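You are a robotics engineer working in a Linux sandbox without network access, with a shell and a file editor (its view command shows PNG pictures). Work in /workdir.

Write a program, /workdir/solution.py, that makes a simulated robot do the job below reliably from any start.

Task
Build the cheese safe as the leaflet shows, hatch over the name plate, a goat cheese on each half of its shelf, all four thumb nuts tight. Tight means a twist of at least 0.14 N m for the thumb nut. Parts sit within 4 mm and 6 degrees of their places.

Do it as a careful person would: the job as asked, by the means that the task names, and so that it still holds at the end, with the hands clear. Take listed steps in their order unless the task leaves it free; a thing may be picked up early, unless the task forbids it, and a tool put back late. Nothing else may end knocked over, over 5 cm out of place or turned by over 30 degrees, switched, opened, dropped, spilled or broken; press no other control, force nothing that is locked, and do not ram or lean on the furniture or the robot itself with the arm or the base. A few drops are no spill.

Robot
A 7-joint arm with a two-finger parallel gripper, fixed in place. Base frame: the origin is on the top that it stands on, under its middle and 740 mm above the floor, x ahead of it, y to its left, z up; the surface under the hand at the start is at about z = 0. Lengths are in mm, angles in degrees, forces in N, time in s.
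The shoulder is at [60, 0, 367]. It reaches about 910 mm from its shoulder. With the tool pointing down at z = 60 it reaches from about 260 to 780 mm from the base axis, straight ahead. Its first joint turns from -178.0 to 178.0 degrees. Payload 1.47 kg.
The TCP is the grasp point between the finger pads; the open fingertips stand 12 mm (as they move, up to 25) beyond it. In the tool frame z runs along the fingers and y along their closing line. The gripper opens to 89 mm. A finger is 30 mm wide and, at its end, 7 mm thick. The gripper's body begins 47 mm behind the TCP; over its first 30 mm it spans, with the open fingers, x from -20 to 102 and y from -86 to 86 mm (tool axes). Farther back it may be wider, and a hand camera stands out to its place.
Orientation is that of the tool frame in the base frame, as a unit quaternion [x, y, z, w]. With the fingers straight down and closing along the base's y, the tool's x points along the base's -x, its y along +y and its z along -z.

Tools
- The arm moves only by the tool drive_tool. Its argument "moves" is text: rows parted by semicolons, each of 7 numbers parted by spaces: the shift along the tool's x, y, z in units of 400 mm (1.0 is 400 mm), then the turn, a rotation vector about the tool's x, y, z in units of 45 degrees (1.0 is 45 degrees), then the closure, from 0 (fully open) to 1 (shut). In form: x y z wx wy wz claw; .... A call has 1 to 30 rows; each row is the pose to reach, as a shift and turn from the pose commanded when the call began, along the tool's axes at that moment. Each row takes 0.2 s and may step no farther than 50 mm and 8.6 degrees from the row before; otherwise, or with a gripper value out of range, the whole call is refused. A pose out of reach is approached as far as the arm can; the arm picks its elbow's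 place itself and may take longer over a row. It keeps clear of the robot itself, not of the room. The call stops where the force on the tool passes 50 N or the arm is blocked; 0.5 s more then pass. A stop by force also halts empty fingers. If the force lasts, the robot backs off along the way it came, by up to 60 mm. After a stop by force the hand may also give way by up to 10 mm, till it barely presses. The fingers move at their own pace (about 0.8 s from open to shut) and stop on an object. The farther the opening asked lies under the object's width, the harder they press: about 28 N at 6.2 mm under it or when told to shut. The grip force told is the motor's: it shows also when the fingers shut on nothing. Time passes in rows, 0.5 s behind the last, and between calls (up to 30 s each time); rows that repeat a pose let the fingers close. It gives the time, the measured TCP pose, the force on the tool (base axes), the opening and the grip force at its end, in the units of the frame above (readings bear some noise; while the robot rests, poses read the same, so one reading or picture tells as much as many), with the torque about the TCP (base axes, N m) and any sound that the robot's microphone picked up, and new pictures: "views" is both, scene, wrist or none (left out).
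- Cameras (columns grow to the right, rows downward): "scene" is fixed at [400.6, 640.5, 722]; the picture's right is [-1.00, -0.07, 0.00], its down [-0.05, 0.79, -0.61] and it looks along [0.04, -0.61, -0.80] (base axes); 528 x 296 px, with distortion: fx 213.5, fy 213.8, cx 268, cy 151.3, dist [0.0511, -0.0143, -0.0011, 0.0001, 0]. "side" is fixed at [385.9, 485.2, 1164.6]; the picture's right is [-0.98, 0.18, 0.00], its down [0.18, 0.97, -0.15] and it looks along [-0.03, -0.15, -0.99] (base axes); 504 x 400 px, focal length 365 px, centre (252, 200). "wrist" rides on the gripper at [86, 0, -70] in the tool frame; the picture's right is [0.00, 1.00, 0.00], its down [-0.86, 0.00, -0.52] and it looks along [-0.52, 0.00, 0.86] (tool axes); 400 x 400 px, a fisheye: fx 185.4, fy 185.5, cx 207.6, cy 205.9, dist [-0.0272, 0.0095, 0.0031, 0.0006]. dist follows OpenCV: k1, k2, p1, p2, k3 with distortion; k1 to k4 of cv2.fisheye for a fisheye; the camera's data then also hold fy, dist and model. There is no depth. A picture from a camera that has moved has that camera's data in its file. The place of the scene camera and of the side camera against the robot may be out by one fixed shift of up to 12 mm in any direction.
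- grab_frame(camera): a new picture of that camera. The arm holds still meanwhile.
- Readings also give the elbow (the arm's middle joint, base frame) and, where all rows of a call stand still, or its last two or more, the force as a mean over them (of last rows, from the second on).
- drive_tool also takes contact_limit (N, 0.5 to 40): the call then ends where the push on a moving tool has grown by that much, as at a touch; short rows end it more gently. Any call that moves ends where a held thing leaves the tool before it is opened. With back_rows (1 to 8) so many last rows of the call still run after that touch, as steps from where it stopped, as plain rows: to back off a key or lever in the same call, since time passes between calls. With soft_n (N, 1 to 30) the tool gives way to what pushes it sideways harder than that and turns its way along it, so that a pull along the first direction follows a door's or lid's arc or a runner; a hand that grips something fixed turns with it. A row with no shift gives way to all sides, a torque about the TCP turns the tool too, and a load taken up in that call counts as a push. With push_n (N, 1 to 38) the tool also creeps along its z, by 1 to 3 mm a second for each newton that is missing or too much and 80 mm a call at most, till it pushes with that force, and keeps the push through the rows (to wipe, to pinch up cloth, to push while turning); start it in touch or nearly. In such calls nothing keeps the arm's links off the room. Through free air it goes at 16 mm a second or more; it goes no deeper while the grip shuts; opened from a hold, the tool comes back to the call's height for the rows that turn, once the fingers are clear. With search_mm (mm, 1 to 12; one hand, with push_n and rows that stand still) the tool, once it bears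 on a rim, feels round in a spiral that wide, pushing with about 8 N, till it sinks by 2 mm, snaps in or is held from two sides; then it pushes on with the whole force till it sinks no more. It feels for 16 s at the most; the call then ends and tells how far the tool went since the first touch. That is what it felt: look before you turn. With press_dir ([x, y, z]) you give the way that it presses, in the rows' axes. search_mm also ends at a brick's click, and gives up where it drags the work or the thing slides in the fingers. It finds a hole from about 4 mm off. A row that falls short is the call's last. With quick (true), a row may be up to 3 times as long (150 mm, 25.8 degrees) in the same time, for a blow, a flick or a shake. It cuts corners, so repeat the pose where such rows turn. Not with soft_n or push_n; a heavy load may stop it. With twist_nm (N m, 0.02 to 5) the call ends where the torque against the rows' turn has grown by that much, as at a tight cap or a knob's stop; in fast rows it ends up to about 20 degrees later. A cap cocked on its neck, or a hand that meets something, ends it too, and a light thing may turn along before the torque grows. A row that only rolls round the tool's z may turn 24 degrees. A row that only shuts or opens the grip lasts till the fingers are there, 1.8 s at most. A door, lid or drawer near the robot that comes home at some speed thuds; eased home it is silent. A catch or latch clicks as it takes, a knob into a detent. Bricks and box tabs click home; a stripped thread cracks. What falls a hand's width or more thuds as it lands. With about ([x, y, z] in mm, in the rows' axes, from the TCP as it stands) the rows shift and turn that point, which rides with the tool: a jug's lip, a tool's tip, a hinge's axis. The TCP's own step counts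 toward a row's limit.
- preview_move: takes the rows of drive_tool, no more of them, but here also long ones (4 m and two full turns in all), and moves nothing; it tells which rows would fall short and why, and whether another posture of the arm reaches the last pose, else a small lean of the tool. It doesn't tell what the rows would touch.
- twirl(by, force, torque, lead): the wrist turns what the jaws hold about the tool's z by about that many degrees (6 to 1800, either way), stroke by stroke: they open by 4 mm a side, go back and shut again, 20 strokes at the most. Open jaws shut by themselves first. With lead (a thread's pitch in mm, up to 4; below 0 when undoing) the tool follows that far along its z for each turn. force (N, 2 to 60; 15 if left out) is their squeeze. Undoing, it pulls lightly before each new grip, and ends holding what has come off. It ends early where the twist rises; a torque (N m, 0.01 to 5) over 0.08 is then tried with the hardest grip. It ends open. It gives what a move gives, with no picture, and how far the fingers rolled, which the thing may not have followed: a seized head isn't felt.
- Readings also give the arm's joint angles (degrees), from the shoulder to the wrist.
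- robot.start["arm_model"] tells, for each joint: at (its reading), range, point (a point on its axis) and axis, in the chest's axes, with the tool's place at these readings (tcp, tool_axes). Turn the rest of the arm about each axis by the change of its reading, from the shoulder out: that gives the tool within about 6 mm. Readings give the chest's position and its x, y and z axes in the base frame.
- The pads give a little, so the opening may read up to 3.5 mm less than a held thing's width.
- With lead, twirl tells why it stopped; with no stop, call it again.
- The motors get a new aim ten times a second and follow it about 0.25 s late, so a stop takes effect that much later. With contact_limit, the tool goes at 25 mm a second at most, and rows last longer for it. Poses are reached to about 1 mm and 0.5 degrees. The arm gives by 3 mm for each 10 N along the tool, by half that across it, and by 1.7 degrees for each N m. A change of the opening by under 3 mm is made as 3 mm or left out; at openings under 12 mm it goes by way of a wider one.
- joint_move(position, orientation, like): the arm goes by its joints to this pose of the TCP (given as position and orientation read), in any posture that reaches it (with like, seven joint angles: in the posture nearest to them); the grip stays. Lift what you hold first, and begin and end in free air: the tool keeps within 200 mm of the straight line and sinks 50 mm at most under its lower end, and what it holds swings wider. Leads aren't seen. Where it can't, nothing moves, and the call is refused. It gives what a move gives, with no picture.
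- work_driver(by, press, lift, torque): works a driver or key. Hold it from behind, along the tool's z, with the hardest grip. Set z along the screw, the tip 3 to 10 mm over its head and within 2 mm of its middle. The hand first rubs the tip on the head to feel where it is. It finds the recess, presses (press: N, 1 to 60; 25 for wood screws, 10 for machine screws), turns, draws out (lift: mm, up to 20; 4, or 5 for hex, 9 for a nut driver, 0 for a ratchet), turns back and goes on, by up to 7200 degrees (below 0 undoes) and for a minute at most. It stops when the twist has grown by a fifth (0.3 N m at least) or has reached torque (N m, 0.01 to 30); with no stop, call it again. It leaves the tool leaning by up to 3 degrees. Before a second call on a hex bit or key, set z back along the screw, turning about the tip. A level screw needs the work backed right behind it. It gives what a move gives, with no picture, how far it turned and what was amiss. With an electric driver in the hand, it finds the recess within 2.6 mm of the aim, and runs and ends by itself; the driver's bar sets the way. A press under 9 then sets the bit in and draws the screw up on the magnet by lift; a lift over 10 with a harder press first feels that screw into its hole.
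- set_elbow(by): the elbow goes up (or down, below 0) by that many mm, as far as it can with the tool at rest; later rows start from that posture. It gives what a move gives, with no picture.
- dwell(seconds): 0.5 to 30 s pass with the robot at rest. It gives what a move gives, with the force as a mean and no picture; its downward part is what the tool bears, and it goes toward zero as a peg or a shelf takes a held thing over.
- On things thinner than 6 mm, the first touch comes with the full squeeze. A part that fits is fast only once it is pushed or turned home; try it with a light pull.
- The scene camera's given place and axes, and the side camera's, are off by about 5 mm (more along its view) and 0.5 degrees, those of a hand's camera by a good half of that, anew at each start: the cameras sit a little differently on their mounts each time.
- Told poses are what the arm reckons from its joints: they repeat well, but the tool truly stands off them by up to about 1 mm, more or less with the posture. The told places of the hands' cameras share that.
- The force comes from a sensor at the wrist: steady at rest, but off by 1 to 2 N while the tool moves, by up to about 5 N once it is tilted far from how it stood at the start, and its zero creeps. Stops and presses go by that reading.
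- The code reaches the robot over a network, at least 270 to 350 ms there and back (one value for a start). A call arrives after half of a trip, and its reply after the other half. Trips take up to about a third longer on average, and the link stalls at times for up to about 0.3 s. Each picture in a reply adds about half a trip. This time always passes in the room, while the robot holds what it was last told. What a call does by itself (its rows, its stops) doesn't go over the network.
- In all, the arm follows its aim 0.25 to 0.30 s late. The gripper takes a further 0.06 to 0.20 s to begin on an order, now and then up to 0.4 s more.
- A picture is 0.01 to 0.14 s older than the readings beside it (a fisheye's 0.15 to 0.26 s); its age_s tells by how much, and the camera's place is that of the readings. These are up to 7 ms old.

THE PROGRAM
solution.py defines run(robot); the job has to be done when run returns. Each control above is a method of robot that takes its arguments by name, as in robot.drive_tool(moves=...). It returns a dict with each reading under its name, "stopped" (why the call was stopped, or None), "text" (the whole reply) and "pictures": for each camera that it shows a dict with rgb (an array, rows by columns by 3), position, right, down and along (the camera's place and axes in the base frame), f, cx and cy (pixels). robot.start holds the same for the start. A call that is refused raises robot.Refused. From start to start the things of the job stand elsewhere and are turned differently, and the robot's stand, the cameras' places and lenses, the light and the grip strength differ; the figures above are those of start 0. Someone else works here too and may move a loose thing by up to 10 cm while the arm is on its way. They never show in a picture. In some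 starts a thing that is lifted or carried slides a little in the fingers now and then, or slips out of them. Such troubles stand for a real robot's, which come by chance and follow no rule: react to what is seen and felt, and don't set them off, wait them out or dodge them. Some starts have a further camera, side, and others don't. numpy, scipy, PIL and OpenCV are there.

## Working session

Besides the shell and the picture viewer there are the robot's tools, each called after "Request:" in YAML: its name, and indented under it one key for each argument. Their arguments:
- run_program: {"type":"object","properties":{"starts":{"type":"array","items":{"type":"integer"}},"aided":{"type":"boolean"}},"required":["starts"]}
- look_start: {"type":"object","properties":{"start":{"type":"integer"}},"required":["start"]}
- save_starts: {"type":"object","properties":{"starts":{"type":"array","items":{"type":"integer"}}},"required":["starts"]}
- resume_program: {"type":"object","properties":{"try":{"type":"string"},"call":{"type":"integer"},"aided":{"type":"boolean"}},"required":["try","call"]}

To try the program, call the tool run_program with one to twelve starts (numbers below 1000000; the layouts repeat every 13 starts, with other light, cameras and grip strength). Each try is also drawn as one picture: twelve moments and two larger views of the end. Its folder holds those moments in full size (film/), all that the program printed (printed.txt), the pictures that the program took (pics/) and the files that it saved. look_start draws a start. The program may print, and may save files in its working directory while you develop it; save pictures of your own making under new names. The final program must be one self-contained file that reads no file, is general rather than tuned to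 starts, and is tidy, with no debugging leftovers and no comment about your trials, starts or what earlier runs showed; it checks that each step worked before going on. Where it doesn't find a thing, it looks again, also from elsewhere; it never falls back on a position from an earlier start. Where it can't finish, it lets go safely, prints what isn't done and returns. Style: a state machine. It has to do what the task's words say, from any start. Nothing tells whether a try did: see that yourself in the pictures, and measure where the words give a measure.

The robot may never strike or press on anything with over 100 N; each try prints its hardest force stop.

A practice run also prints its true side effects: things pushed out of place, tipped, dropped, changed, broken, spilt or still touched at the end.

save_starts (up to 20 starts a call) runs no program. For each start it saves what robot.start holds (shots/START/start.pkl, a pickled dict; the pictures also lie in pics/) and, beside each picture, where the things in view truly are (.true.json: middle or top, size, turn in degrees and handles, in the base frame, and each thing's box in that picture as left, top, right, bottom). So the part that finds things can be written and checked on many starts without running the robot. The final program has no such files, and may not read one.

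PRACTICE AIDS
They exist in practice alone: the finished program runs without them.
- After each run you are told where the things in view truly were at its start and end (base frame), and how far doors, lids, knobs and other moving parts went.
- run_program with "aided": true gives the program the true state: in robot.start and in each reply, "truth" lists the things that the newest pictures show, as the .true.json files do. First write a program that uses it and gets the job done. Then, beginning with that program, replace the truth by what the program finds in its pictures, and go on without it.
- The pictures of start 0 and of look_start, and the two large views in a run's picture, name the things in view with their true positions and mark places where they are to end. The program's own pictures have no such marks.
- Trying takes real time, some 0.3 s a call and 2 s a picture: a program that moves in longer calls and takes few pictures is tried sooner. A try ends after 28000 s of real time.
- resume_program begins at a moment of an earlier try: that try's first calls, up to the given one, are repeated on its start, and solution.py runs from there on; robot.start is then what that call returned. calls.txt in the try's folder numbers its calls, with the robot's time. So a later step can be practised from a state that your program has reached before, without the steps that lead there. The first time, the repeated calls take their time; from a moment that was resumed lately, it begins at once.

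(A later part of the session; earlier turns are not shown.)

Request:
run_program:
  starts: [100,101,102,103,104,105,106,107,108,109,110,111]
  aided: false

```text
start 100: the program ran to its end; ended at 4056 s after 2073 calls; force stops 0; side effects: none; picture: runs/031_start100/film.png
truly, at the start (base frame, mm): slate base middle [285.0, -360.0, 92.0], turned 90.0 degrees; grooved post middle [116.0, -268.0, 73.0], turned 100.0 degrees; grooved post middle [285.0, 109.0, 73.0], turned 98.0 degrees; grooved post middle [88.0, -200.0, 73.0], turned 150.0 degrees; grooved post middle [287.0, 30.0, 79.0], turned -90.0 degrees; short screen middle [430.0, -208.0, 39.0], turned -180.0 degrees; short screen middle [430.0, -168.0, 39.0], turned -180.0 degrees; short screen middle [430.0, -128.0, 39.0], turned -180.0 degrees; short screen middle [430.0, -88.0, 39.0], turned -180.0 degrees; long screen middle [430.0, -48.0, 39.0], turned -180.0 degrees; long screen middle [430.0, -8.0, 39.0], turned -180.0 degrees; sliding hatch middle [429.0, 32.0, 93.0], turned -180.0 degrees; divided shelf middle [493.0, -709.0, 17.0], turned 108.0 degrees; goat cheese middle [535.0, -480.0, 23.0], turned -122.0 degrees; goat cheese middle [521.0, -354.0, 15.0], turned 5.0 degrees; notched roof middle [310.0, -630.0, 22.0], turned 90.0 degrees
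truly, at the end (base frame, mm): slate base middle [285.0, -360.0, 92.0], turned 90.0 degrees; grooved post middle [347.0, -450.0, 93.0], turned 89.0 degrees; grooved post middle [223.0, -270.0, 93.0], turned -90.0 degrees; grooved post middle [348.0, -270.0, 93.0], turned -180.0 degrees; grooved post middle [223.0, -450.0, 92.0], turned 0.0 degrees; short screen middle [285.0, -450.0, 58.0], turned 0.0 degrees; short screen middle [285.0, -270.0, 58.0], turned 180.0 degrees; short screen middle [285.0, -450.0, 131.0], turned 180.0 degrees; short screen middle [286.0, -270.0, 131.0], turned 0.0 degrees; long screen middle [223.0, -360.0, 58.0], turned 90.0 degrees; long screen middle [223.0, -361.0, 131.0], turned 90.0 degrees; sliding hatch middle [347.0, -360.0, 112.0], turned -90.0 degrees; divided shelf middle [281.0, -360.0, 107.0], turned 90.0 degrees; goat cheese middle [285.0, -405.0, 113.0], turned 88.0 degrees; goat cheese middle [285.0, -316.0, 113.0], turned 4.0 degrees; notched roof middle [286.0, -360.0, 187.0], turned 90.0 degrees
RETIRE call 2072 t 4054 cpu 193
the cheese safe is built
 253 MB

start 101: the program ran to its end; ended at 3968 s after 2140 calls; force stops 0; side effects: none; picture: runs/031_start101/film.png
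truly, at the start (base frame, mm): slate base middle [430.0, 63.0, 92.0], turned 88.0 degrees; grooved post middle [348.0, 360.0, 73.0], turned -160.0 degrees; grooved post middle [489.0, 273.0, 73.0], turned 135.0 degrees; grooved post middle [426.0, 234.0, 73.0], turned -20.0 degrees; grooved post middle [340.0, 292.0, 73.0], turned -55.0 degrees; short screen middle [265.0, 337.0, 39.0], turned -90.0 degrees; short screen middle [225.0, 336.0, 39.0], turned -90.0 degrees; short screen middle [185.0, 336.0, 39.0], turned -90.0 degrees; short screen middle [145.0, 336.0, 39.0], turned -90.0 degrees; long screen middle [105.0, 335.0, 39.0], turned -90.0 degrees; long screen middle [65.0, 335.0, 39.0], turned -90.0 degrees; sliding hatch middle [25.0, 335.0, 93.0], turned -90.0 degrees; divided shelf middle [799.0, 397.0, 17.0], turned -175.0 degrees; goat cheese middle [414.0, 388.0, 15.0], turned 72.0 degrees; goat cheese middle [566.0, 326.0, 15.0], turned 24.0 degrees; notched roof middle [740.0, 201.0, 22.0], turned 176.0 degrees
truly, at the end (base frame, mm): slate base middle [430.0, 63.0, 92.0], turned 88.0 degrees; grooved post middle [488.0, -29.0, 93.0], turned 88.0 degrees; grooved post middle [371.0, 156.0, 93.0], turned -92.0 degrees; grooved post middle [496.0, 151.0, 93.0], turned 178.0 degrees; grooved post middle [364.0, -24.0, 92.0], turned -2.0 degrees; short screen middle [434.0, 153.0, 58.0], turned 178.0 degrees; short screen middle [427.0, -27.0, 58.0], turned -2.0 degrees; short screen middle [427.0, -27.0, 131.0], turned -3.0 degrees; short screen middle [433.0, 154.0, 131.0], turned -2.0 degrees; long screen middle [368.0, 67.0, 58.0], turned -93.0 degrees; long screen middle [368.0, 65.0, 131.0], turned 88.0 degrees; sliding hatch middle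 [492.0, 60.0, 112.0], turned -92.0 degrees; divided shelf middle [426.0, 63.0, 107.0], turned 88.0 degrees; goat cheese middle [429.0, 19.0, 113.0], turned -80.0 degrees; goat cheese middle [433.0, 108.0, 113.0], turned 22.0 degrees; notched roof middle [430.0, 64.0, 187.0], turned 88.0 degrees
grasp: stopped in row 1: the held thing left the tool; the commanded pose is now the measured one
RETIRE call 2139 t 3966 cpu 254
the cheese safe is built
 257 MB

start 102: the program ran to its end; ended at 3891 s after 2086 calls; force stops 0; side effects: none; picture: runs/031_start102/film.png
truly, at the start (base frame, mm): slate base middle [411.0, -65.0, 92.0], turned -133.0 degrees; grooved post middle [138.0, 311.0, 73.0], turned 18.0 degrees; grooved post middle [267.0, 5.0, 73.0], turned 61.0 degrees; grooved post middle [463.0, 353.0, 73.0], turned 89.0 degrees; grooved post middle [157.0, 387.0, 73.0], turned 37.0 degrees; short screen middle [445.0, 191.0, 39.0], turned -135.0 degrees; short screen middle [417.0, 219.0, 39.0], turned -135.0 degrees; short screen middle [389.0, 248.0, 39.0], turned -135.0 degrees; short screen middle [361.0, 276.0, 39.0], turned -135.0 degrees; long screen middle [332.0, 304.0, 39.0], turned -135.0 degrees; long screen middle [304.0, 332.0, 39.0], turned -135.0 degrees; sliding hatch middle [276.0, 361.0, 93.0], turned -135.0 degrees; divided shelf middle [828.0, -206.0, 17.0], turned 141.0 degrees; goat cheese middle [720.0, -60.0, 20.0], turned -20.0 degrees; goat cheese middle [649.0, 7.0, 19.0], turned -124.0 degrees; notched roof middle [654.0, -297.0, 22.0], turned 137.0 degrees
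truly, at the end (base frame, mm): slate base middle [411.0, -65.0, 92.0], turned -134.0 degrees; grooved post middle [428.0, 43.0, 93.0], turned -134.0 degrees; grooved post middle [517.0, -43.0, 92.0], turned 136.0 degrees; grooved post middle [394.0, -173.0, 92.0], turned 47.0 degrees; grooved post middle [304.0, -88.0, 93.0], turned -43.0 degrees; short screen middle [472.0, 0.0, 58.0], turned 136.0 degrees; short screen middle [348.0, -130.0, 58.0], turned 136.0 degrees; short screen middle [472.0, 0.0, 131.0], turned -44.0 degrees; short screen middle [349.0, -130.0, 131.0], turned 136.0 degrees; long screen middle [455.0, -108.0, 58.0], turned -133.0 degrees; long screen middle [455.0, -108.0, 131.0], turned -133.0 degrees; sliding hatch middle [366.0, -23.0, 112.0], turned -134.0 degrees; divided shelf middle [414.0, -68.0, 107.0], turned -133.0 degrees; goat cheese middle [379.0, -97.0, 113.0], turned -30.0 degrees; goat cheese middle [441.0, -32.0, 113.0], turned -138.0 degrees; notched roof middle [410.0, -64.0, 187.0], turned -134.0 degrees
RETIRE call 2085 t 3889 cpu 213
the cheese safe is built
 258 MB

start 103: the program ran to its end; ended at 3952 s after 2078 calls; force stops 0; side effects: none; picture: runs/031_start103/film.png
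truly, at the start (base frame, mm): slate base middle [421.0, -18.0, 92.0], turned 135.0 degrees; grooved post middle [555.0, 214.0, 73.0], turned -90.0 degrees; grooved post middle [140.0, 429.0, 73.0], turned 46.0 degrees; grooved post middle [70.0, 321.0, 15.0], turned 0.0 degrees; grooved post middle [18.0, 257.0, 73.0], turned 123.0 degrees; short screen middle [425.0, 237.0, 39.0], turned -138.0 degrees; short screen middle [398.0, 267.0, 39.0], turned -138.0 degrees; short screen middle [371.0, 296.0, 39.0], turned -138.0 degrees; short screen middle [344.0, 326.0, 39.0], turned -138.0 degrees; long screen middle [318.0, 356.0, 39.0], turned -138.0 degrees; long screen middle [291.0, 386.0, 39.0], turned -138.0 degrees; sliding hatch middle [264.0, 415.0, 93.0], turned -138.0 degrees; divided shelf middle [789.0, -130.0, 17.0], turned 136.0 degrees; goat cheese middle [587.0, 18.0, 15.0], turned -1.0 degrees; goat cheese middle [651.0, 130.0, 21.0], turned -61.0 degrees; notched roof middle [632.0, -249.0, 22.0], turned 136.0 degrees
truly, at the end (base frame, mm): slate base middle [420.0, -17.0, 92.0], turned 135.0 degrees; grooved post middle [528.0, -37.0, 93.0], turned 136.0 degrees; grooved post middle [401.0, 90.0, 93.0], turned -135.0 degrees; grooved post middle [313.0, 3.0, 92.0], turned -45.0 degrees; grooved post middle [440.0, -125.0, 92.0], turned 45.0 degrees; short screen middle [484.0, -82.0, 58.0], turned -135.0 degrees; short screen middle [357.0, 47.0, 58.0], turned -135.0 degrees; short screen middle [484.0, -81.0, 131.0], turned -135.0 degrees; short screen middle [357.0, 47.0, 131.0], turned 45.0 degrees; long screen middle [376.0, -61.0, 58.0], turned 135.0 degrees; long screen middle [376.0, -60.0, 131.0], turned 135.0 degrees; sliding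 hatch middle [464.0, 26.0, 112.0], turned -45.0 degrees; divided shelf middle [417.0, -21.0, 107.0], turned 135.0 degrees; goat cheese middle [389.0, 15.0, 113.0], turned -76.0 degrees; goat cheese middle [453.0, -50.0, 113.0], turned 133.0 degrees; notched roof middle [420.0, -17.0, 187.0], turned 135.0 degrees
RETIRE call 2077 t 3950 cpu 221
the cheese safe is built
 260 MB

start 104: the program ran to its end; ended at 3634 s after 1980 calls; force stops 0; side effects: none; picture: runs/031_start104/film.png
truly, at the start (base frame, mm): slate base middle [360.0, 185.0, 92.0], turned 180.0 degrees; grooved post middle [346.0, 392.0, 73.0], turned -169.0 degrees; grooved post middle [209.0, 74.0, 73.0], turned 161.0 degrees; grooved post middle [-153.0, 259.0, 73.0], turned -137.0 degrees; grooved post middle [212.0, -10.0, 73.0], turned 5.0 degrees; short screen middle [170.0, 370.0, 39.0], turned -92.0 degrees; short screen middle [130.0, 371.0, 39.0], turned -92.0 degrees; short screen middle [90.0, 372.0, 39.0], turned -92.0 degrees; short screen middle [51.0, 374.0, 39.0], turned -92.0 degrees; long screen middle [11.0, 375.0, 39.0], turned -92.0 degrees; long screen middle [-29.0, 376.0, 39.0], turned -92.0 degrees; sliding hatch middle [-69.0, 377.0, 93.0], turned -92.0 degrees; divided shelf middle [785.0, 423.0, 17.0], turned -23.0 degrees; goat cheese middle [468.0, 357.0, 15.0], turned 100.0 degrees; goat cheese middle [441.0, 471.0, 19.0], turned -164.0 degrees; notched roof middle [612.0, 185.0, 22.0], turned -174.0 degrees
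truly, at the end (base frame, mm): slate base middle [360.0, 185.0, 92.0], turned -180.0 degrees; grooved post middle [269.0, 248.0, 93.0], turned -90.0 degrees; grooved post middle [450.0, 123.0, 92.0], turned 90.0 degrees; grooved post middle [450.0, 248.0, 93.0], turned 180.0 degrees; grooved post middle [270.0, 123.0, 93.0], turned 0.0 degrees; short screen middle [450.0, 186.0, 58.0], turned -90.0 degrees; short screen middle [269.0, 186.0, 58.0], turned -90.0 degrees; short screen middle [450.0, 186.0, 131.0], turned -90.0 degrees; short screen middle [269.0, 186.0, 131.0], turned 90.0 degrees; long screen middle [359.0, 123.0, 58.0], turned -180.0 degrees; long screen middle [359.0, 123.0, 131.0], turned 180.0 degrees; sliding hatch middle [360.0, 248.0, 112.0], turned -180.0 degrees; divided shelf middle [360.0, 182.0, 107.0], turned -180.0 degrees; goat cheese middle [405.0, 186.0, 113.0], turned 10.0 degrees; goat cheese middle [315.0, 187.0, 113.0], turned -75.0 degrees; notched roof middle [359.0, 186.0, 187.0], turned 180.0 degrees
RETIRE call 1979 t 3632 cpu 177
the cheese safe is built
 264 MB

start 105: the program ran to its end; ended at 5237 s after 2664 calls; force stops 0; side effects: none; picture: runs/031_start105/film.png
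truly, at the start (base frame, mm): slate base middle [292.0, -54.0, 92.0], turned 48.0 degrees; grooved post middle [240.0, 54.0, 15.0], turned -43.0 degrees; grooved post middle [-84.0, 315.0, 15.0], turned -175.0 degrees; grooved post middle [42.0, 298.0, 15.0], turned 106.0 degrees; grooved post middle [208.0, 431.0, 73.0], turned -83.0 degrees; short screen middle [394.0, 189.0, 39.0], turned -135.0 degrees; short screen middle [366.0, 218.0, 39.0], turned -135.0 degrees; short screen middle [338.0, 246.0, 39.0], turned -135.0 degrees; short screen middle [310.0, 275.0, 39.0], turned -135.0 degrees; long screen middle [282.0, 303.0, 39.0], turned -135.0 degrees; long screen middle [254.0, 332.0, 39.0], turned -135.0 degrees; sliding hatch middle [225.0, 360.0, 93.0], turned -135.0 degrees; divided shelf middle [747.0, -123.0, 17.0], turned 137.0 degrees; goat cheese middle [564.0, 7.0, 20.0], turned 104.0 degrees; goat cheese middle [499.0, 125.0, 19.0], turned -22.0 degrees; notched roof middle [568.0, -188.0, 22.0], turned 135.0 degrees
truly, at the end (base frame, mm): slate base middle [291.0, -54.0, 92.0], turned 48.0 degrees; grooved post middle [307.0, 54.0, 92.0], turned -133.0 degrees; grooved post middle [185.0, -78.0, 92.0], turned -42.0 degrees; grooved post middle [276.0, -162.0, 93.0], turned 138.0 degrees; grooved post middle [398.0, -30.0, 93.0], turned 137.0 degrees; short screen middle [353.0, 12.0, 58.0], turned 137.0 degrees; short screen middle [230.0, -120.0, 58.0], turned -43.0 degrees; short screen middle [353.0, 12.0, 131.0], turned -43.0 degrees; short screen middle [231.0, -121.0, 131.0], turned 137.0 degrees; long screen middle [246.0, -12.0, 58.0], turned 47.0 degrees; long screen middle [245.0, -12.0, 131.0], turned -133.0 degrees;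 sliding hatch middle [337.0, -96.0, 112.0], turned -132.0 degrees; divided shelf middle [288.0, -51.0, 107.0], turned 47.0 degrees; goat cheese middle [323.0, -19.0, 113.0], turned -59.0 degrees; goat cheese middle [261.0, -88.0, 113.0], turned 26.0 degrees; notched roof middle [292.0, -54.0, 187.0], turned 47.0 degrees
grasp: the shelf is not where it was
carry: the held thing left the tool; the commanded pose is now the measured one
the nut is lost from sight
carry: the held thing left the tool; the commanded pose is now the measured one
RETIRE call 2663 t 5235 cpu 500
the cheese safe is built
 286 MB

start 106: the program ran to its end; ended at 4102 s after 2203 calls; force stops 0; side effects: none; picture: runs/031_start106/film.png
truly, at the start (base frame, mm): slate base middle [428.0, -19.0, 92.0], turned 135.0 degrees; grooved post middle [523.0, 100.0, 73.0], turned -20.0 degrees; grooved post middle [529.0, 237.0, 73.0], turned 19.0 degrees; grooved post middle [508.0, 308.0, 73.0], turned -36.0 degrees; grooved post middle [246.0, 483.0, 73.0], turned 3.0 degrees; short screen middle [410.0, 226.0, 39.0], turned -135.0 degrees; short screen middle [382.0, 255.0, 39.0], turned -135.0 degrees; short screen middle [353.0, 283.0, 39.0], turned -135.0 degrees; short screen middle [325.0, 311.0, 39.0], turned -135.0 degrees; long screen middle [297.0, 339.0, 39.0], turned -135.0 degrees; long screen middle [269.0, 368.0, 39.0], turned -135.0 degrees; sliding hatch middle [240.0, 396.0, 93.0], turned -135.0 degrees; divided shelf middle [797.0, -116.0, 17.0], turned 134.0 degrees; goat cheese middle [665.0, -50.0, 15.0], turned 51.0 degrees; goat cheese middle [737.0, 50.0, 21.0], turned -15.0 degrees; notched roof middle [613.0, -244.0, 22.0], turned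 161.0 degrees
truly, at the end (base frame, mm): slate base middle [428.0, -19.0, 92.0], turned 135.0 degrees; grooved post middle [409.0, 89.0, 93.0], turned -134.0 degrees; grooved post middle [536.0, -38.0, 93.0], turned 135.0 degrees; grooved post middle [449.0, -126.0, 93.0], turned 46.0 degrees; grooved post middle [321.0, 1.0, 92.0], turned -44.0 degrees; short screen middle [493.0, -82.0, 58.0], turned -135.0 degrees; short screen middle [365.0, 45.0, 58.0], turned -135.0 degrees; short screen middle [492.0, -82.0, 131.0], turned -135.0 degrees; short screen middle [365.0, 45.0, 131.0], turned 45.0 degrees; long screen middle [385.0, -62.0, 58.0], turned 135.0 degrees; long screen middle [385.0, -62.0, 131.0], turned 135.0 degrees; sliding hatch middle [473.0, 25.0, 112.0], turned -45.0 degrees; divided shelf middle [426.0, -22.0, 108.0], turned 135.0 degrees; goat cheese middle [461.0, -50.0, 114.0], turned -24.0 degrees; goat cheese middle [398.0, 14.0, 114.0], turned 54.0 degrees; notched roof middle [429.0, -19.0, 187.0], turned 135.0 degrees
grasp: stopped in row 20: the held thing left the tool; the commanded pose is now the measured one
grasp: stopped in row 8: the held thing left the tool; the commanded pose is now the measured one
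grasp: the nut is not where it was
RETIRE call 2202 t 4100 cpu 205
the cheese safe is built
 253 MB

start 107: the program ran to its end; ended at 4514 s after 2258 calls; force stops 0; side effects: none; picture: runs/031_start107/film.png
truly, at the start (base frame, mm): slate base middle [317.0, -39.0, 92.0], turned -136.0 degrees; grooved post middle [424.0, -125.0, 73.0], turned 42.0 degrees; grooved post middle [24.0, 322.0, 15.0], turned 67.0 degrees; grooved post middle [179.0, 239.0, 79.0], turned -48.0 degrees; grooved post middle [162.0, 527.0, 73.0], turned 112.0 degrees; short screen middle [369.0, 276.0, 39.0], turned -139.0 degrees; short screen middle [343.0, 307.0, 39.0], turned -139.0 degrees; short screen middle [317.0, 337.0, 39.0], turned -139.0 degrees; short screen middle [291.0, 367.0, 39.0], turned -139.0 degrees; long screen middle [265.0, 398.0, 39.0], turned -139.0 degrees; long screen middle [239.0, 428.0, 39.0], turned -139.0 degrees; sliding hatch middle [213.0, 459.0, 93.0], turned -139.0 degrees; divided shelf middle [777.0, -57.0, 17.0], turned 136.0 degrees; goat cheese middle [672.0, 91.0, 23.0], turned 22.0 degrees; goat cheese middle [552.0, 151.0, 19.0], turned -115.0 degrees; notched roof middle [580.0, -210.0, 22.0], turned 135.0 degrees
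truly, at the end (base frame, mm): slate base middle [317.0, -39.0, 92.0], turned -136.0 degrees; grooved post middle [340.0, 68.0, 93.0], turned -136.0 degrees; grooved post middle [209.0, -55.0, 93.0], turned -47.0 degrees; grooved post middle [426.0, -22.0, 93.0], turned 134.0 degrees; grooved post middle [295.0, -146.0, 93.0], turned 43.0 degrees; short screen middle [383.0, 23.0, 58.0], turned 133.0 degrees; short screen middle [252.0, -100.0, 58.0], turned -47.0 degrees; short screen middle [383.0, 24.0, 131.0], turned -47.0 degrees; short screen middle [253.0, -101.0, 131.0], turned 133.0 degrees; long screen middle [360.0, -84.0, 58.0], turned -137.0 degrees; long screen middle [360.0, -84.0, 131.0], turned -136.0 degrees; sliding hatch middle [274.0, 6.0, 112.0], turned -137.0 degrees; divided shelf middle [321.0, -43.0, 107.0], turned -137.0 degrees; goat cheese middle [352.0, -7.0, 113.0], turned -145.0 degrees; goat cheese middle [284.0, -71.0, 113.0], turned -72.0 degrees; notched roof middle [318.0, -38.0, 187.0], turned -137.0 degrees
grasp: stopped in row 6: the held thing left the tool; the commanded pose is now the measured one
carry: stopped in row 8: the held thing left the tool; the commanded pose is now the measured one
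grasp: stopped in row 8: the held thing left the tool; the commanded pose is now the measured one
grasp: stopped in row 6: the held thing left the tool; the commanded pose is now the measured one
RETIRE call 2257 t 4512 cpu 307
the cheese safe is built
 253 MB

start 108: the program ran to its end; ended at 4286 s after 2215 calls; force stops 0; side effects: none; picture: runs/031_start108/film.png
truly, at the start (base frame, mm): slate base middle [458.0, 196.0, 92.0], turned 173.0 degrees; grooved post middle [-83.0, 254.0, 73.0], turned 89.0 degrees; grooved post middle [366.0, 51.0, 73.0], turned -147.0 degrees; grooved post middle [272.0, 78.0, 73.0], turned -159.0 degrees; grooved post middle [179.0, 77.0, 73.0], turned -80.0 degrees; short screen middle [278.0, 339.0, 39.0], turned -97.0 degrees; short screen middle [238.0, 344.0, 39.0], turned -97.0 degrees; short screen middle [199.0, 349.0, 39.0], turned -97.0 degrees; short screen middle [159.0, 354.0, 39.0], turned -97.0 degrees; long screen middle [119.0, 360.0, 39.0], turned -97.0 degrees; long screen middle [80.0, 365.0, 39.0], turned -97.0 degrees; sliding hatch middle [40.0, 370.0, 93.0], turned -97.0 degrees; divided shelf middle [801.0, 373.0, 17.0], turned -174.0 degrees; goat cheese middle [656.0, 464.0, 19.0], turned -3.0 degrees; goat cheese middle [402.0, 395.0, 15.0], turned 126.0 degrees; notched roof middle [708.0, 202.0, 22.0], turned -178.0 degrees
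truly, at the end (base frame, mm): slate base middle [458.0, 196.0, 92.0], turned 173.0 degrees; grooved post middle [361.0, 145.0, 92.0], turned -6.0 degrees; grooved post middle [540.0, 124.0, 92.0], turned 84.0 degrees; grooved post middle [554.0, 247.0, 93.0], turned 173.0 degrees; grooved post middle [375.0, 269.0, 93.0], turned -95.0 degrees; short screen middle [547.0, 186.0, 58.0], turned 83.0 degrees; short screen middle [368.0, 206.0, 58.0], turned -97.0 degrees; short screen middle [547.0, 186.0, 131.0], turned -97.0 degrees; short screen middle [368.0, 207.0, 131.0], turned 83.0 degrees; long screen middle [450.0, 134.0, 58.0], turned 173.0 degrees; long screen middle [450.0, 135.0, 131.0], turned 173.0 degrees; sliding hatch middle [465.0, 258.0, 112.0], turned -7.0 degrees; divided shelf middle [457.0, 192.0, 107.0], turned 173.0 degrees; goat cheese middle [503.0, 191.0, 113.0], turned -100.0 degrees; goat cheese middle [412.0, 202.0, 113.0], turned 59.0 degrees; notched roof middle [458.0, 197.0, 187.0], turned 173.0 degrees
grasp: stopped in row 1: the held thing left the tool; the commanded pose is now the measured one
grasp: stopped in row 6: the held thing left the tool; the commanded pose is now the measured one
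carry: stopped in row 9: the held thing left the tool; the commanded pose is now the measured one
RETIRE call 2214 t 4283 cpu 305
the cheese safe is built
 255 MB

start 109: the program ran to its end; ended at 4316 s after 2308 calls; force stops 0; side effects: none; picture: runs/031_start109/film.png
truly, at the start (base frame, mm): slate base middle [235.0, -310.0, 92.0], turned 90.0 degrees; grooved post middle [218.0, 144.0, 15.0], turned 95.0 degrees; grooved post middle [93.0, -188.0, 73.0], turned -114.0 degrees; grooved post middle [189.0, -6.0, 73.0], turned -2.0 degrees; grooved post middle [245.0, 66.0, 79.0], turned -90.0 degrees; short screen middle [395.0, -118.0, 39.0], turned -177.0 degrees; short screen middle [393.0, -78.0, 39.0], turned -177.0 degrees; short screen middle [390.0, -38.0, 39.0], turned -176.0 degrees; short screen middle [388.0, 2.0, 39.0], turned -176.0 degrees; long screen middle [385.0, 41.0, 39.0], turned -176.0 degrees; long screen middle [383.0, 81.0, 39.0], turned -176.0 degrees; sliding hatch middle [381.0, 121.0, 93.0], turned -176.0 degrees; divided shelf middle [447.0, -629.0, 17.0], turned 82.0 degrees; goat cheese middle [491.0, -431.0, 23.0], turned 12.0 degrees; goat cheese middle [491.0, -334.0, 23.0], turned 34.0 degrees; notched roof middle [265.0, -605.0, 22.0], turned 93.0 degrees
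truly, at the end (base frame, mm): slate base middle [236.0, -310.0, 92.0], turned 90.0 degrees; grooved post middle [174.0, -401.0, 93.0], turned 0.0 degrees; grooved post middle [173.0, -220.0, 93.0], turned -88.0 degrees; grooved post middle [297.0, -400.0, 92.0], turned 89.0 degrees; grooved post middle [298.0, -220.0, 93.0], turned -180.0 degrees; short screen middle [236.0, -400.0, 58.0], turned 1.0 degrees; short screen middle [236.0, -220.0, 58.0], turned 0.0 degrees; short screen middle [236.0, -401.0, 131.0], turned -180.0 degrees; short screen middle [236.0, -220.0, 131.0], turned -180.0 degrees; long screen middle [174.0, -311.0, 58.0], turned 90.0 degrees; long screen middle [174.0, -311.0, 131.0], turned -90.0 degrees; sliding hatch middle [381.0, 122.0, 93.0], turned -176.0 degrees; divided shelf middle [231.0, -310.0, 107.0], turned 90.0 degrees; goat cheese middle [236.0, -266.0, 113.0], turned 132.0 degrees; goat cheese middle [236.0, -356.0, 113.0], turned 125.0 degrees; notched roof middle [236.0, -310.0, 187.0], turned 90.0 degrees
no part of this step can be taken
no part of this step can be taken
no part of this step can be taken
no part of this step can be taken
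RETIRE call 2307 t 4298 cpu 464
not done: back right nut, hatch
 465 MB

start 110: the program ran to its end; ended at 4358 s after 2185 calls; force stops 0; side effects: none; picture: runs/031_start110/film.png
truly, at the start (base frame, mm): slate base middle [458.0, 1.0, 92.0], turned 140.0 degrees; grooved post middle [296.0, 140.0, 79.0], turned -49.0 degrees; grooved post middle [232.0, 67.0, 15.0], turned 73.0 degrees; grooved post middle [222.0, 225.0, 37.0], turned -139.0 degrees; grooved post middle [116.0, 367.0, 73.0], turned -153.0 degrees; short screen middle [442.0, 246.0, 39.0], turned -130.0 degrees; short screen middle [411.0, 272.0, 39.0], turned -130.0 degrees; short screen middle [381.0, 298.0, 39.0], turned -130.0 degrees; short screen middle [350.0, 324.0, 39.0], turned -130.0 degrees; long screen middle [319.0, 350.0, 39.0], turned -130.0 degrees; long screen middle [290.0, 376.0, 39.0], turned -130.0 degrees; sliding hatch middle [259.0, 401.0, 93.0], turned -130.0 degrees; divided shelf middle [801.0, -123.0, 17.0], turned 135.0 degrees; goat cheese middle [727.0, 4.0, 22.0], turned 14.0 degrees; goat cheese middle [688.0, 103.0, 20.0], turned 149.0 degrees; notched roof middle [632.0, -198.0, 22.0], turned 136.0 degrees
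truly, at the end (base frame, mm): slate base middle [458.0, 1.0, 92.0], turned 140.0 degrees; grooved post middle [429.0, 107.0, 93.0], turned -130.0 degrees; grooved post middle [487.0, -104.0, 92.0], turned 50.0 degrees; grooved post middle [350.0, 12.0, 92.0], turned -40.0 degrees; grooved post middle [567.0, -10.0, 93.0], turned 140.0 degrees; short screen middle [527.0, -57.0, 58.0], turned 50.0 degrees; short screen middle [389.0, 60.0, 58.0], turned -130.0 degrees; short screen middle [527.0, -57.0, 131.0], turned -130.0 degrees; short screen middle [389.0, 60.0, 131.0], turned 50.0 degrees; long screen middle [418.0, -46.0, 58.0], turned 140.0 degrees; long screen middle [419.0, -46.0, 131.0], turned 140.0 degrees; sliding hatch middle [498.0, 49.0, 112.0], turned 140.0 degrees; divided shelf middle [456.0, -2.0, 107.0], turned 140.0 degrees; goat cheese middle [424.0, 30.0, 113.0], turned -177.0 degrees; goat cheese middle [494.0, -28.0, 113.0], turned -130.0 degrees; notched roof middle [457.0, 1.0, 187.0], turned 140.0 degrees
insert: stopped in row 3: the force on the tool changed by as much as was asked; the commanded pose now lies o
grasp: the nut is not where it was
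RETIRE call 2184 t 4356 cpu 219
the cheese safe is built
 252 MB

start 111: the program ran to its end; ended at 1165 s after 656 calls; force stops 0; side effects: none; picture: runs/031_start111/film.png
truly, at the start (base frame, mm): slate base middle [442.0, -46.0, 92.0], turned 134.0 degrees; grooved post middle [242.0, 100.0, 29.0], turned 45.0 degrees; grooved post middle [278.0, 13.0, 73.0], turned 115.0 degrees; grooved post middle [179.0, 354.0, 15.0], turned -17.0 degrees; grooved post middle [100.0, 296.0, 73.0], turned 136.0 degrees; short screen middle [446.0, 191.0, 39.0], turned -135.0 degrees; short screen middle [417.0, 220.0, 39.0], turned -135.0 degrees; short screen middle [389.0, 248.0, 39.0], turned -135.0 degrees; short screen middle [361.0, 276.0, 39.0], turned -135.0 degrees; long screen middle [333.0, 305.0, 39.0], turned -135.0 degrees; long screen middle [304.0, 333.0, 39.0], turned -135.0 degrees; sliding hatch middle [276.0, 362.0, 93.0], turned -135.0 degrees; divided shelf middle [835.0, -167.0, 17.0], turned 137.0 degrees; goat cheese middle [608.0, -4.0, 15.0], turned 60.0 degrees; goat cheese middle [715.0, 73.0, 21.0], turned 76.0 degrees; notched roof middle [664.0, -282.0, 22.0], turned 145.0 degrees
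truly, at the end (base frame, mm): slate base middle [442.0, -46.0, 92.0], turned 134.0 degrees; grooved post middle [242.0, 100.0, 29.0], turned 45.0 degrees; grooved post middle [500.0, -45.0, 98.0], turned 132.0 degrees; grooved post middle [179.0, 354.0, 15.0], turned -17.0 degrees; grooved post middle [100.0, 296.0, 73.0], turned 136.0 degrees; short screen middle [446.0, 191.0, 39.0], turned -135.0 degrees; short screen middle [417.0, 220.0, 39.0], turned -135.0 degrees; short screen middle [389.0, 248.0, 39.0], turned -135.0 degrees; short screen middle [361.0, 276.0, 39.0], turned -135.0 degrees; long screen middle [333.0, 305.0, 39.0], turned -135.0 degrees; long screen middle [304.0, 333.0, 39.0], turned -135.0 degrees; sliding hatch middle [276.0, 362.0, 93.0], turned -135.0 degrees; divided shelf middle [835.0, -167.0, 17.0], turned 137.0 degrees; goat cheese middle [608.0, -4.0, 15.0], turned 60.0 degrees; goat cheese middle [715.0, 73.0, 21.0], turned 76.0 degrees; notched roof middle [664.0, -282.0, 22.0], turned 145.0 degrees
carry: the held thing left the tool; the commanded pose is now the measured one
the post is lost from sight
RETIRE call 655 t 1161 cpu 232
not done: front left post, front right post, back right post, back left post, lower back screen, lower left sc
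 525 MB
```

```bash
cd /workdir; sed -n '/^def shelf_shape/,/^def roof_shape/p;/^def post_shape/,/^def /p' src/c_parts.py
```

```text
def post_shape():
    """The grooves are in the faces toward +x and +y."""
    s, h, w, d = Shape('post', 4), 15.0, 4.6, 10.5
    s.box(-h, d, -h, d, 0, POST_HEIGHT)
    for corner in ((-h, h, -h, -w), (-h, -w, -h, h), (w, h, w, h)):
        s.box(*corner, 0, POST_HEIGHT)
    outline = [(-h, -h), (h, -h), (h, -w), (d, -w), (d, w), (h, w), (h, h), (w, h), (w, d), (-w, d), (-w, h), (-h, h)]
    for z in (0, POST_HEIGHT):
        s.loop(outline, z)
        s.ring(0, 0, 5.15, z, 12)
    for corner in outline:
        s.line((*corner, 0), (*corner, POST_HEIGHT), 10)
    s.mirrors.append(about((0, 0, POST_HEIGHT / 2), turn(unit(X + Y), 180)))
    s.telling = np.abs(s.tangents[:, 2]) < 0.5
    return s.finish()


def panel_shape(name, half, height):
def shelf_shape():
    s, x, y, back, front = Shape('shelf', 6), 74.4, 46.4, 66.0, -57.0
    s.box(-94, 94, -y, y, 0, SHELF_PLATE)
    s.box(-x, x, front, back, 0, SHELF_PLATE)
    s.prism([(-x, front), (x, front), (x, -y), (94, -y), (94, y), (x, y), (x, back), (-x, back), (-x, y), (-94, y),
             (-94, -y), (-x, -y)], 0, SHELF_PLATE)
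    s.box(-5.6, 5.6, -40, 40, 0, 33)
    s.prism(rectangle(-5.6, 5.6, -40, 40), SHELF_PLATE, 33)
    return s.finish()


def roof_shape():
```

```bash
cd /workdir; echo 111; grep -v "leads\|fixture" runs/031_start111/trace.txt | sed -n '20,200p' | cut -c1-130 | grep -v "^INSPECT" | head -70; echo 109; grep -v "^INSPECT" runs/031_start109/trace.txt | tail -62 | cut -c1-150 | head -40
```

```text
111
  [109] refind nut 0.79 (488.9 114.7 9.7) (1.1 2.4)
  [115] refind nut 0.82 (677.8 -70.1 9.7) (1.4 3.6)
  [119] refind nut 0.82 (631.1 163.3 9.5) (1.4 2.4)
ORIENT call 119 t 196 cpu 51
  [119] facing (0.39 0.01)
CHOOSE call 119 t 196 cpu 51
LOCATE call 119 t 196 cpu 53
  [129] refind post 0.77 (277.5 13.9 72.4) (0.4 0.8)
  [129] grooves (2.99 2 -2.52 -1.5)
  [129] plan post front left post cost 3.3 (0 0 135 0 170 0) (550 -66 20)
GRASP call 129 t 218 cpu 56
  [131] refused (-73 -14 67 150 -159 -38 6) (-63 -25 72 156 -142 -63 48)
  [141] last look 0.74 (0.2 0.2)
  [144] grip 29.9 28.1 (0.4 0.1 0.3 -0.02 0.05 0.01)
CARRY call 146 t 258 cpu 58
  [148] stopped joint_move the held thing left the tool; the commanded pose is now the measured one
carry: the held thing left the tool; the commanded pose is now the measured one
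RECOVER call 148 t 262 cpu 58
SEEK call 149 t 264 cpu 58
  [156] refind post 0.37 (518.2 -53 72.5) (2.2 87.1)
the post is lost from sight
SURVEY call 156 t 276 cpu 60
  [222] refind post 0.38 (329.5 154.5 16.6) (5.3 91.1)
  [227] refind post 0.32 (151 369.2 12.5) (1.1 178.5)
  [238] refind post 0.17 (625 -585.3 80) (2.9 80.3)
  [247] refind post 0.36 (246.6 69 27.3) (2.2 0.5)
  [254] refind post 0.25 (155.3 -532.2 28.8) (4 90.4)
  [261] refind post 0.23 (545.3 -136.5 8.8) (3.3 2)
SURVEY call 261 t 460 cpu 91
  [328] refind post 0.31 (248 70.5 23.4) (5.8 1.9)
  [335] refind post 0.24 (483.1 182.4 12.2) (0.9 1.4)
  [340] refind post 0.31 (329.1 154.9 17.1) (2.6 178.2)
  [347] refind post 0.18 (711.3 -368.2 27.8) (4.1 90.8)
  [354] refind post 0.23 (152.5 370.1 13.8) (3.5 3.1)
SURVEY call 354 t 617 cpu 122
  [412] shun (73.1 25.2 46.7 92.8 -34 76 112.9) (16 -102 46 89 93 123 50) False
  [419] refind post 0.48 (612.6 -546.8 70.7) (3.8 72.4)
  [427] refind post 0.29 (240.8 68.6 25.3) (1.8 1.3)
  [435] refind post 0.27 (328.4 155.5 15) (5.2 178.2)
  [443] refind post 0.2 (639.4 -554.4 79.2) (3.3 88.3)
  [449] refind post 0.3 (153 372.7 13.6) (1.2 180)
  [456] refind post 0.26 (548.3 -12.3 27.9) (4.1 4)
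SURVEY call 456 t 814 cpu 169
  [520] refind post 0.38 (242.9 68.1 27.3) (5.1 3.1)
  [527] refind post 0.24 (481.6 182 10.2) (2.5 1.2)
  [532] refind post 0.33 (328.4 156.2 20.1) (6.5 177.6)
  [537] refind post 0.36 (613.7 -539.5 73) (5.7 163.6)
  [545] refind post 0.29 (262.9 217 7.1) (2.6 91.6)
  [552] refind post 0.21 (678.2 -480.4 32.9) (3.1 91.2)
  [560] refind post 0.12 (637.8 -579.5 78.9) (3.2 88.6)
SURVEY call 560 t 1001 cpu 203
  [625] refind post 0.27 (213.9 273.2 27.7) (6.2 2.9)
  [629] refind post 0.32 (329.3 154.4 3.1) (7.9 91.2)
  [636] refind post 0.36 (246.8 68.9 26.3) (2.4 0.7)
  [643] refind post 0.35 (155.2 -531.2 26.7) (4.7 3)
  [650] refind post 0.34 (320.1 166.8 41.8) (13.6 177.1)
  [655] refind post 0.34 (151.4 368.6 14.2) (0.9 91.4)
SURVEY call 655 t 1161 cpu 232
RETIRE call 655 t 1161 cpu 232
not done: front left post, front right post, back right post, back left post, lower back screen, lower left screen, lower right sc
109
  [1905] plan nut None cost 6.1 (-19.97 11.53 -8.96 18.31 68.31 -26.14) (250 -570 9)
GRASP call 1905 t 3504 cpu 234
  [1911] last look 0.8 (0.1 0)
  [1914] grip 0 23.2 (-0.2 0 -0.1 -0.01 0.01 0.01)
grasp: the fingers do not hold the nut
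RECOVER call 1914 t 3540 cpu 234
CHOOSE call 1918 t 3552 cpu 234
LOCATE call 1918 t 3552 cpu 244
  [1923] refind nut 0.73 (203.7 -557 13.9) (30.2 180)
  [1923] plan nut None cost 5.2 (19.97 -11.53 -8.96 -88.17 23.62 125.91) (250 -570 9)
GRASP call 1923 t 3568 cpu 254
  [1929] last look 0.79 (0.5 0)
  [1932] stopped drive_tool stopped in row 1: the held thing left the tool; the commanded pose is now the measured one
  [1933] grip 0 21.3 (0.2 0.1 0.1 0.01 0 -0.01)
grasp: the fingers do not hold the nut
RECOVER call 1933 t 3600 cpu 254
CHOOSE call 1937 t 3610 cpu 254
LOCATE call 1937 t 3610 cpu 264
  [1944] refind nut 0.69 (201.6 -557.9 13.8) (28.1 180)
  [1944] plan nut None cost 5.4 (19.97 -11.53 -8.96 -88.17 23.62 125.92) (250 -570 9)
GRASP call 1944 t 3631 cpu 276
  [1949] last look 0.8 (0.3 0)
  [1952] grip 0 22.7 (0.3 0 0.1 0 -0.01 -0.02)
grasp: the fingers do not hold the nut
RECOVER call 1952 t 3663 cpu 276
CHOOSE call 1956 t 3674 cpu 276
LOCATE call 1956 t 3674 cpu 286
  [1963] refind nut 0.72 (198 -560.2 13.9) (28.1 180)
locate: the nut cannot be taken as it lies
RECOVER call 1963 t 3696 cpu 303
CHOOSE call 1964 t 3715 cpu 303
no part of this step can be taken
SURVEY call 1964 t 3715 cpu 319
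  [2026] leads nut ((0.77 (199 -560 14)) (0.26 (-226 -395 9)) (0.03 (-223 -233 10)) (0.03 (-228 -170 10)) (0.34 (-168 -258 9)) (0.18 (-211 -81 9)) (0.
  [2034] refind nut 0.75 (199.3 -560.1 13.9) (0.6 0)
CHOOSE call 2034 t 3824 cpu 327
no part of this step can be taken
SURVEY call 2034 t 3824 cpu 343
  [2096] leads nut ((0.79 (199 -560 14)) (0.27 (-217 -385 9)) (0.09 (-223 -264 14)) (0.03 (-228 -318 10)) (0.22 (-220 -42 9)) (0.02 (-225 -228 10)) (0
  [2104] refind nut 0.74 (199.3 -559.1 14.1) (0.5 0)
```

```bash
cd /workdir; grep -n "nut" runs/031_start109/trace.txt | grep -v leads | sed -n '5,32p' | cut -c1-140; grep -n "stopped\|!!" runs/031_start109/trace.txt | cut -c1-120; python dev/pic.py 031_start109 4 1 1905 1911 1923 1929; sed -n '/^def search/,/^def upright/p;/^def settle/,$p' src/e_find.py
```

```text
355:  [1418] refind nut 0.83 (384.2 -250.7 9.6) (0.5 0.6)
356:  [1418] plan nut None cost 4.7 (-21.54 0 7.57 0 69.9 -0) (250 -570 9)
365:  [1443] refind nut 0.82 (259 -558.3 9.6) (1.7 1.2)
368:  [1447] refind nut 0.82 (259.2 -558.6 9.5) (0.3 0.3)
369:  [1447] plan nut None cost 5.3 (-16.14 -0 36.07 -0.01 160.05 0) (260 -540 0)
380:  [1490] refind nut 0.8 (261.6 -540.3 14) (1.6 0)
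381:  [1490] plan nut front left nut cost 0.6 (0 0 32 180 0 0) (299 -399 174)
391:  [1541] nut at True 7.74 (1.36 2.4 4.86) (0 0) (-0.25 0.76) 15 315
401:  [1560] placed nut 0.76 (0.77 -0.14 -0.88 0.09 -0.08 -0.04)
404:  [1566] refind nut 0.84 (353.6 -199.7 9.7) (0.8 3.6)
405:  [1566] plan nut None cost 4.7 (-19.89 -0 36.17 -0.01 145.2 0) (260 -540 0)
414:  [1591] refind nut 0.8 (259.9 -538.9 13.9) (1.1 30)
417:  [1595] refind nut 0.81 (260.4 -538.8 13.9) (0.4 0)
418:  [1595] plan nut front right nut cost 0.6 (0 0 32 180 0 0) (299 -219 175)
428:  [1646] nut at True 6.58 (0.97 4.14 3.94) (0 0) (-0.02 0.41) 35 300
438:  [1665] placed nut 0.71 (-0.35 -0.2 -1.8 -0.03 0.1 0.03)
441:  [1670] refind nut 0.84 (463.9 -238.1 9.5) (0.4 0.4)
442:  [1670] plan nut None cost 5.2 (-22.23 -0.01 30.01 -159.54 -0.04 -83.32) (260 -540 0)
453:  [1713] refind nut 0.78 (259.4 -541 14) (1.1 150)
454:  [1713] plan nut back left nut cost 0.6 (0 0 32 180 0 0) (174 -400 174)
464:  [1768] nut at True 5.13 (1.5 1.06 3.12) (0 0) (0.17 0.23) 300 30
475:  [1789] placed nut 0.79 (0.61 0.05 -1.01 0.18 -0.26 -0.03)
478:  [1795] refind nut 0.84 (521.6 -20.5 9) (0.4 1.3)
479:  [1795] plan nut None cost 4.1 (-18.21 0.02 12.96 127.11 -0.06 127.39) (250 -570 9)
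490:  [1837] refind nut 0.81 (258.1 -558 9.7) (2.7 0.2)
491:  [1837] plan nut None cost 5.3 (-16.11 -0.01 36.09 -0.03 160.13 0) (260 -540 0)
502:  [1879] refind nut 0.79 (261.1 -541.1 14.1) (1.6 0)
503:  [1879] plan nut back right nut cost 1.9 (0 0 32 0 180 0) (174 -219 175)
47:  [141] stopped drive_tool stopped in row 21: the arm was blocked (arm near the robot's body); the commanded pose is 
48:grasp: stopped in row 21: the arm was blocked (arm near the robot's body); the commanded pose is now the measured one
50:  [143] stopped drive_tool stopped in row 5: the arm was blocked (arm near the robot's body); the commanded pose is n
51:  [144] stopped drive_tool stopped in row 1: the arm was blocked (arm near the robot's body); the commanded pose is n
52:recover: stopped in row 1: the arm was blocked (arm near the robot's body); the commanded pose is now the measured on
185:  [647] stopped drive_tool stopped in row 5: the held thing left the tool; the commanded pose is now the measured on
186:grasp: stopped in row 5: the held thing left the tool; the commanded pose is now the measured one
361:  [1433] stopped drive_tool stopped in row 1: the held thing left the tool; the commanded pose is now the measured o
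362:carry: stopped in row 1: the held thing left the tool; the commanded pose is now the measured one
395:  [1555] stopped twirl the twist at the wrist rose to the torque asked for
397:  [1557] stopped twirl the twist at the wrist rose to the torque asked for
410:  [1581] stopped drive_tool stopped in row 4: the held thing left the tool; the commanded pose is now the measured o
411:carry: stopped in row 4: the held thing left the tool; the commanded pose is now the measured one
432:  [1660] stopped twirl the twist at the wrist rose to the torque asked for
434:  [1662] stopped twirl the twist at the wrist rose to the torque asked for
468:  [1782] stopped twirl the twist at the wrist rose to the torque asked for
471:  [1786] stopped twirl the twist at the wrist rose to the torque asked for
508:  [1892] stopped drive_tool stopped in row 13: the held thing left the tool; the commanded pose is now the measured 
509:grasp: stopped in row 13: the held thing left the tool; the commanded pose is now the measured one
528:  [1932] stopped drive_tool stopped in row 1: the held thing left the tool; the commanded pose is now the measured o
def settle(thing, views, others, reaches=(4, 3, 2, 1.5)):
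    """Fits a thing that rests on the table or on something low, with the play that this leaves it."""
    shape = thing.shape
    if shape is CHEESE:
        return fit(thing, views, others, reaches, ((20, 20, 4), (10, 10, 0.01)))
    if shape in (POST, NUT) and not upright(thing):
        play = ((15, 15, 4), (2, 5, 20)) if shape is POST else ((15, 15, 0.5), (0.01, 1, 20))
        return fit(thing, views, others, reaches, play, pose(turn(Z, bearing(thing.pose[:3, 2]))[:3, :3], thing.middle))
    return fit(thing, views, others, reaches, ((15, 15, 0.5), (0.1, 0.1, 0.01)) if shape is NUT else ((20, 20, 2), (0.4, 0.4, 20)))


def rested(thing, others):
    """The thing, raised if it is over the cheese board."""
    over = any(other.shape is BOARD and other.distance(thing.middle * (1, 1, 0)) < 0.1 for other in others)
    return Thing(thing.shape, shift(z=BOARD.high[2] - thing.skin[:, 2].min()) @ thing.pose) if over else thing


def collide(thing, other):
    return other.distance(thing.middle) < 0 or thing.gap(other) < -7.5


def search(shape, maps, others, count):
def search(shape, maps, others, count):
    """The likeliest things of a kind that the maps show where nothing else is, each with its score."""
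    """The likeliest things of a kind that the maps show where nothing else is, each with its score."""
    def plausible(thing):
    def plausible(thing):
        return ((shape is LEAFLET or math.dist(thing.middle[:2], SHOULDER[:2]) < REACH)
        return ((shape is LEAFLET or math.dist(thing.middle[:2], SHOULDER[:2]) < REACH)
                and (not len(shape.unpainted) or maps.paint_score(thing) > 0.06) and not any(collide(thing, other) for other in others))
                and (not len(shape.unpainted) or maps.paint_score(thing) > 0.06) and not any(collide(thing, other) for other in others))


    found = []
    found = []
    for pattern, rest, heights, period, final in SEARCHES.get(shape, ()):
    for pattern, rest, heights, period, final in SEARCHES.get(shape, ()):
        guesses = ((score, rested(Thing(shape, peak.pose @ final), others)) for score, peak in maps.peaks(pattern, rest, heights, 400, period))
        guesses = ((score, rested(Thing(shape, peak.pose @ final), others)) for score, peak in maps.peaks(pattern, rest, heights, 400, period))
        found += itertools.islice((guess for guess in guesses if plausible(guess[1])), count)
        found += itertools.islice((guess for guess in guesses if plausible(guess[1])), count)
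    return sorted(found, key=lambda pair: -pair[0])
    return sorted(found, key=lambda pair: -pair[0])
```

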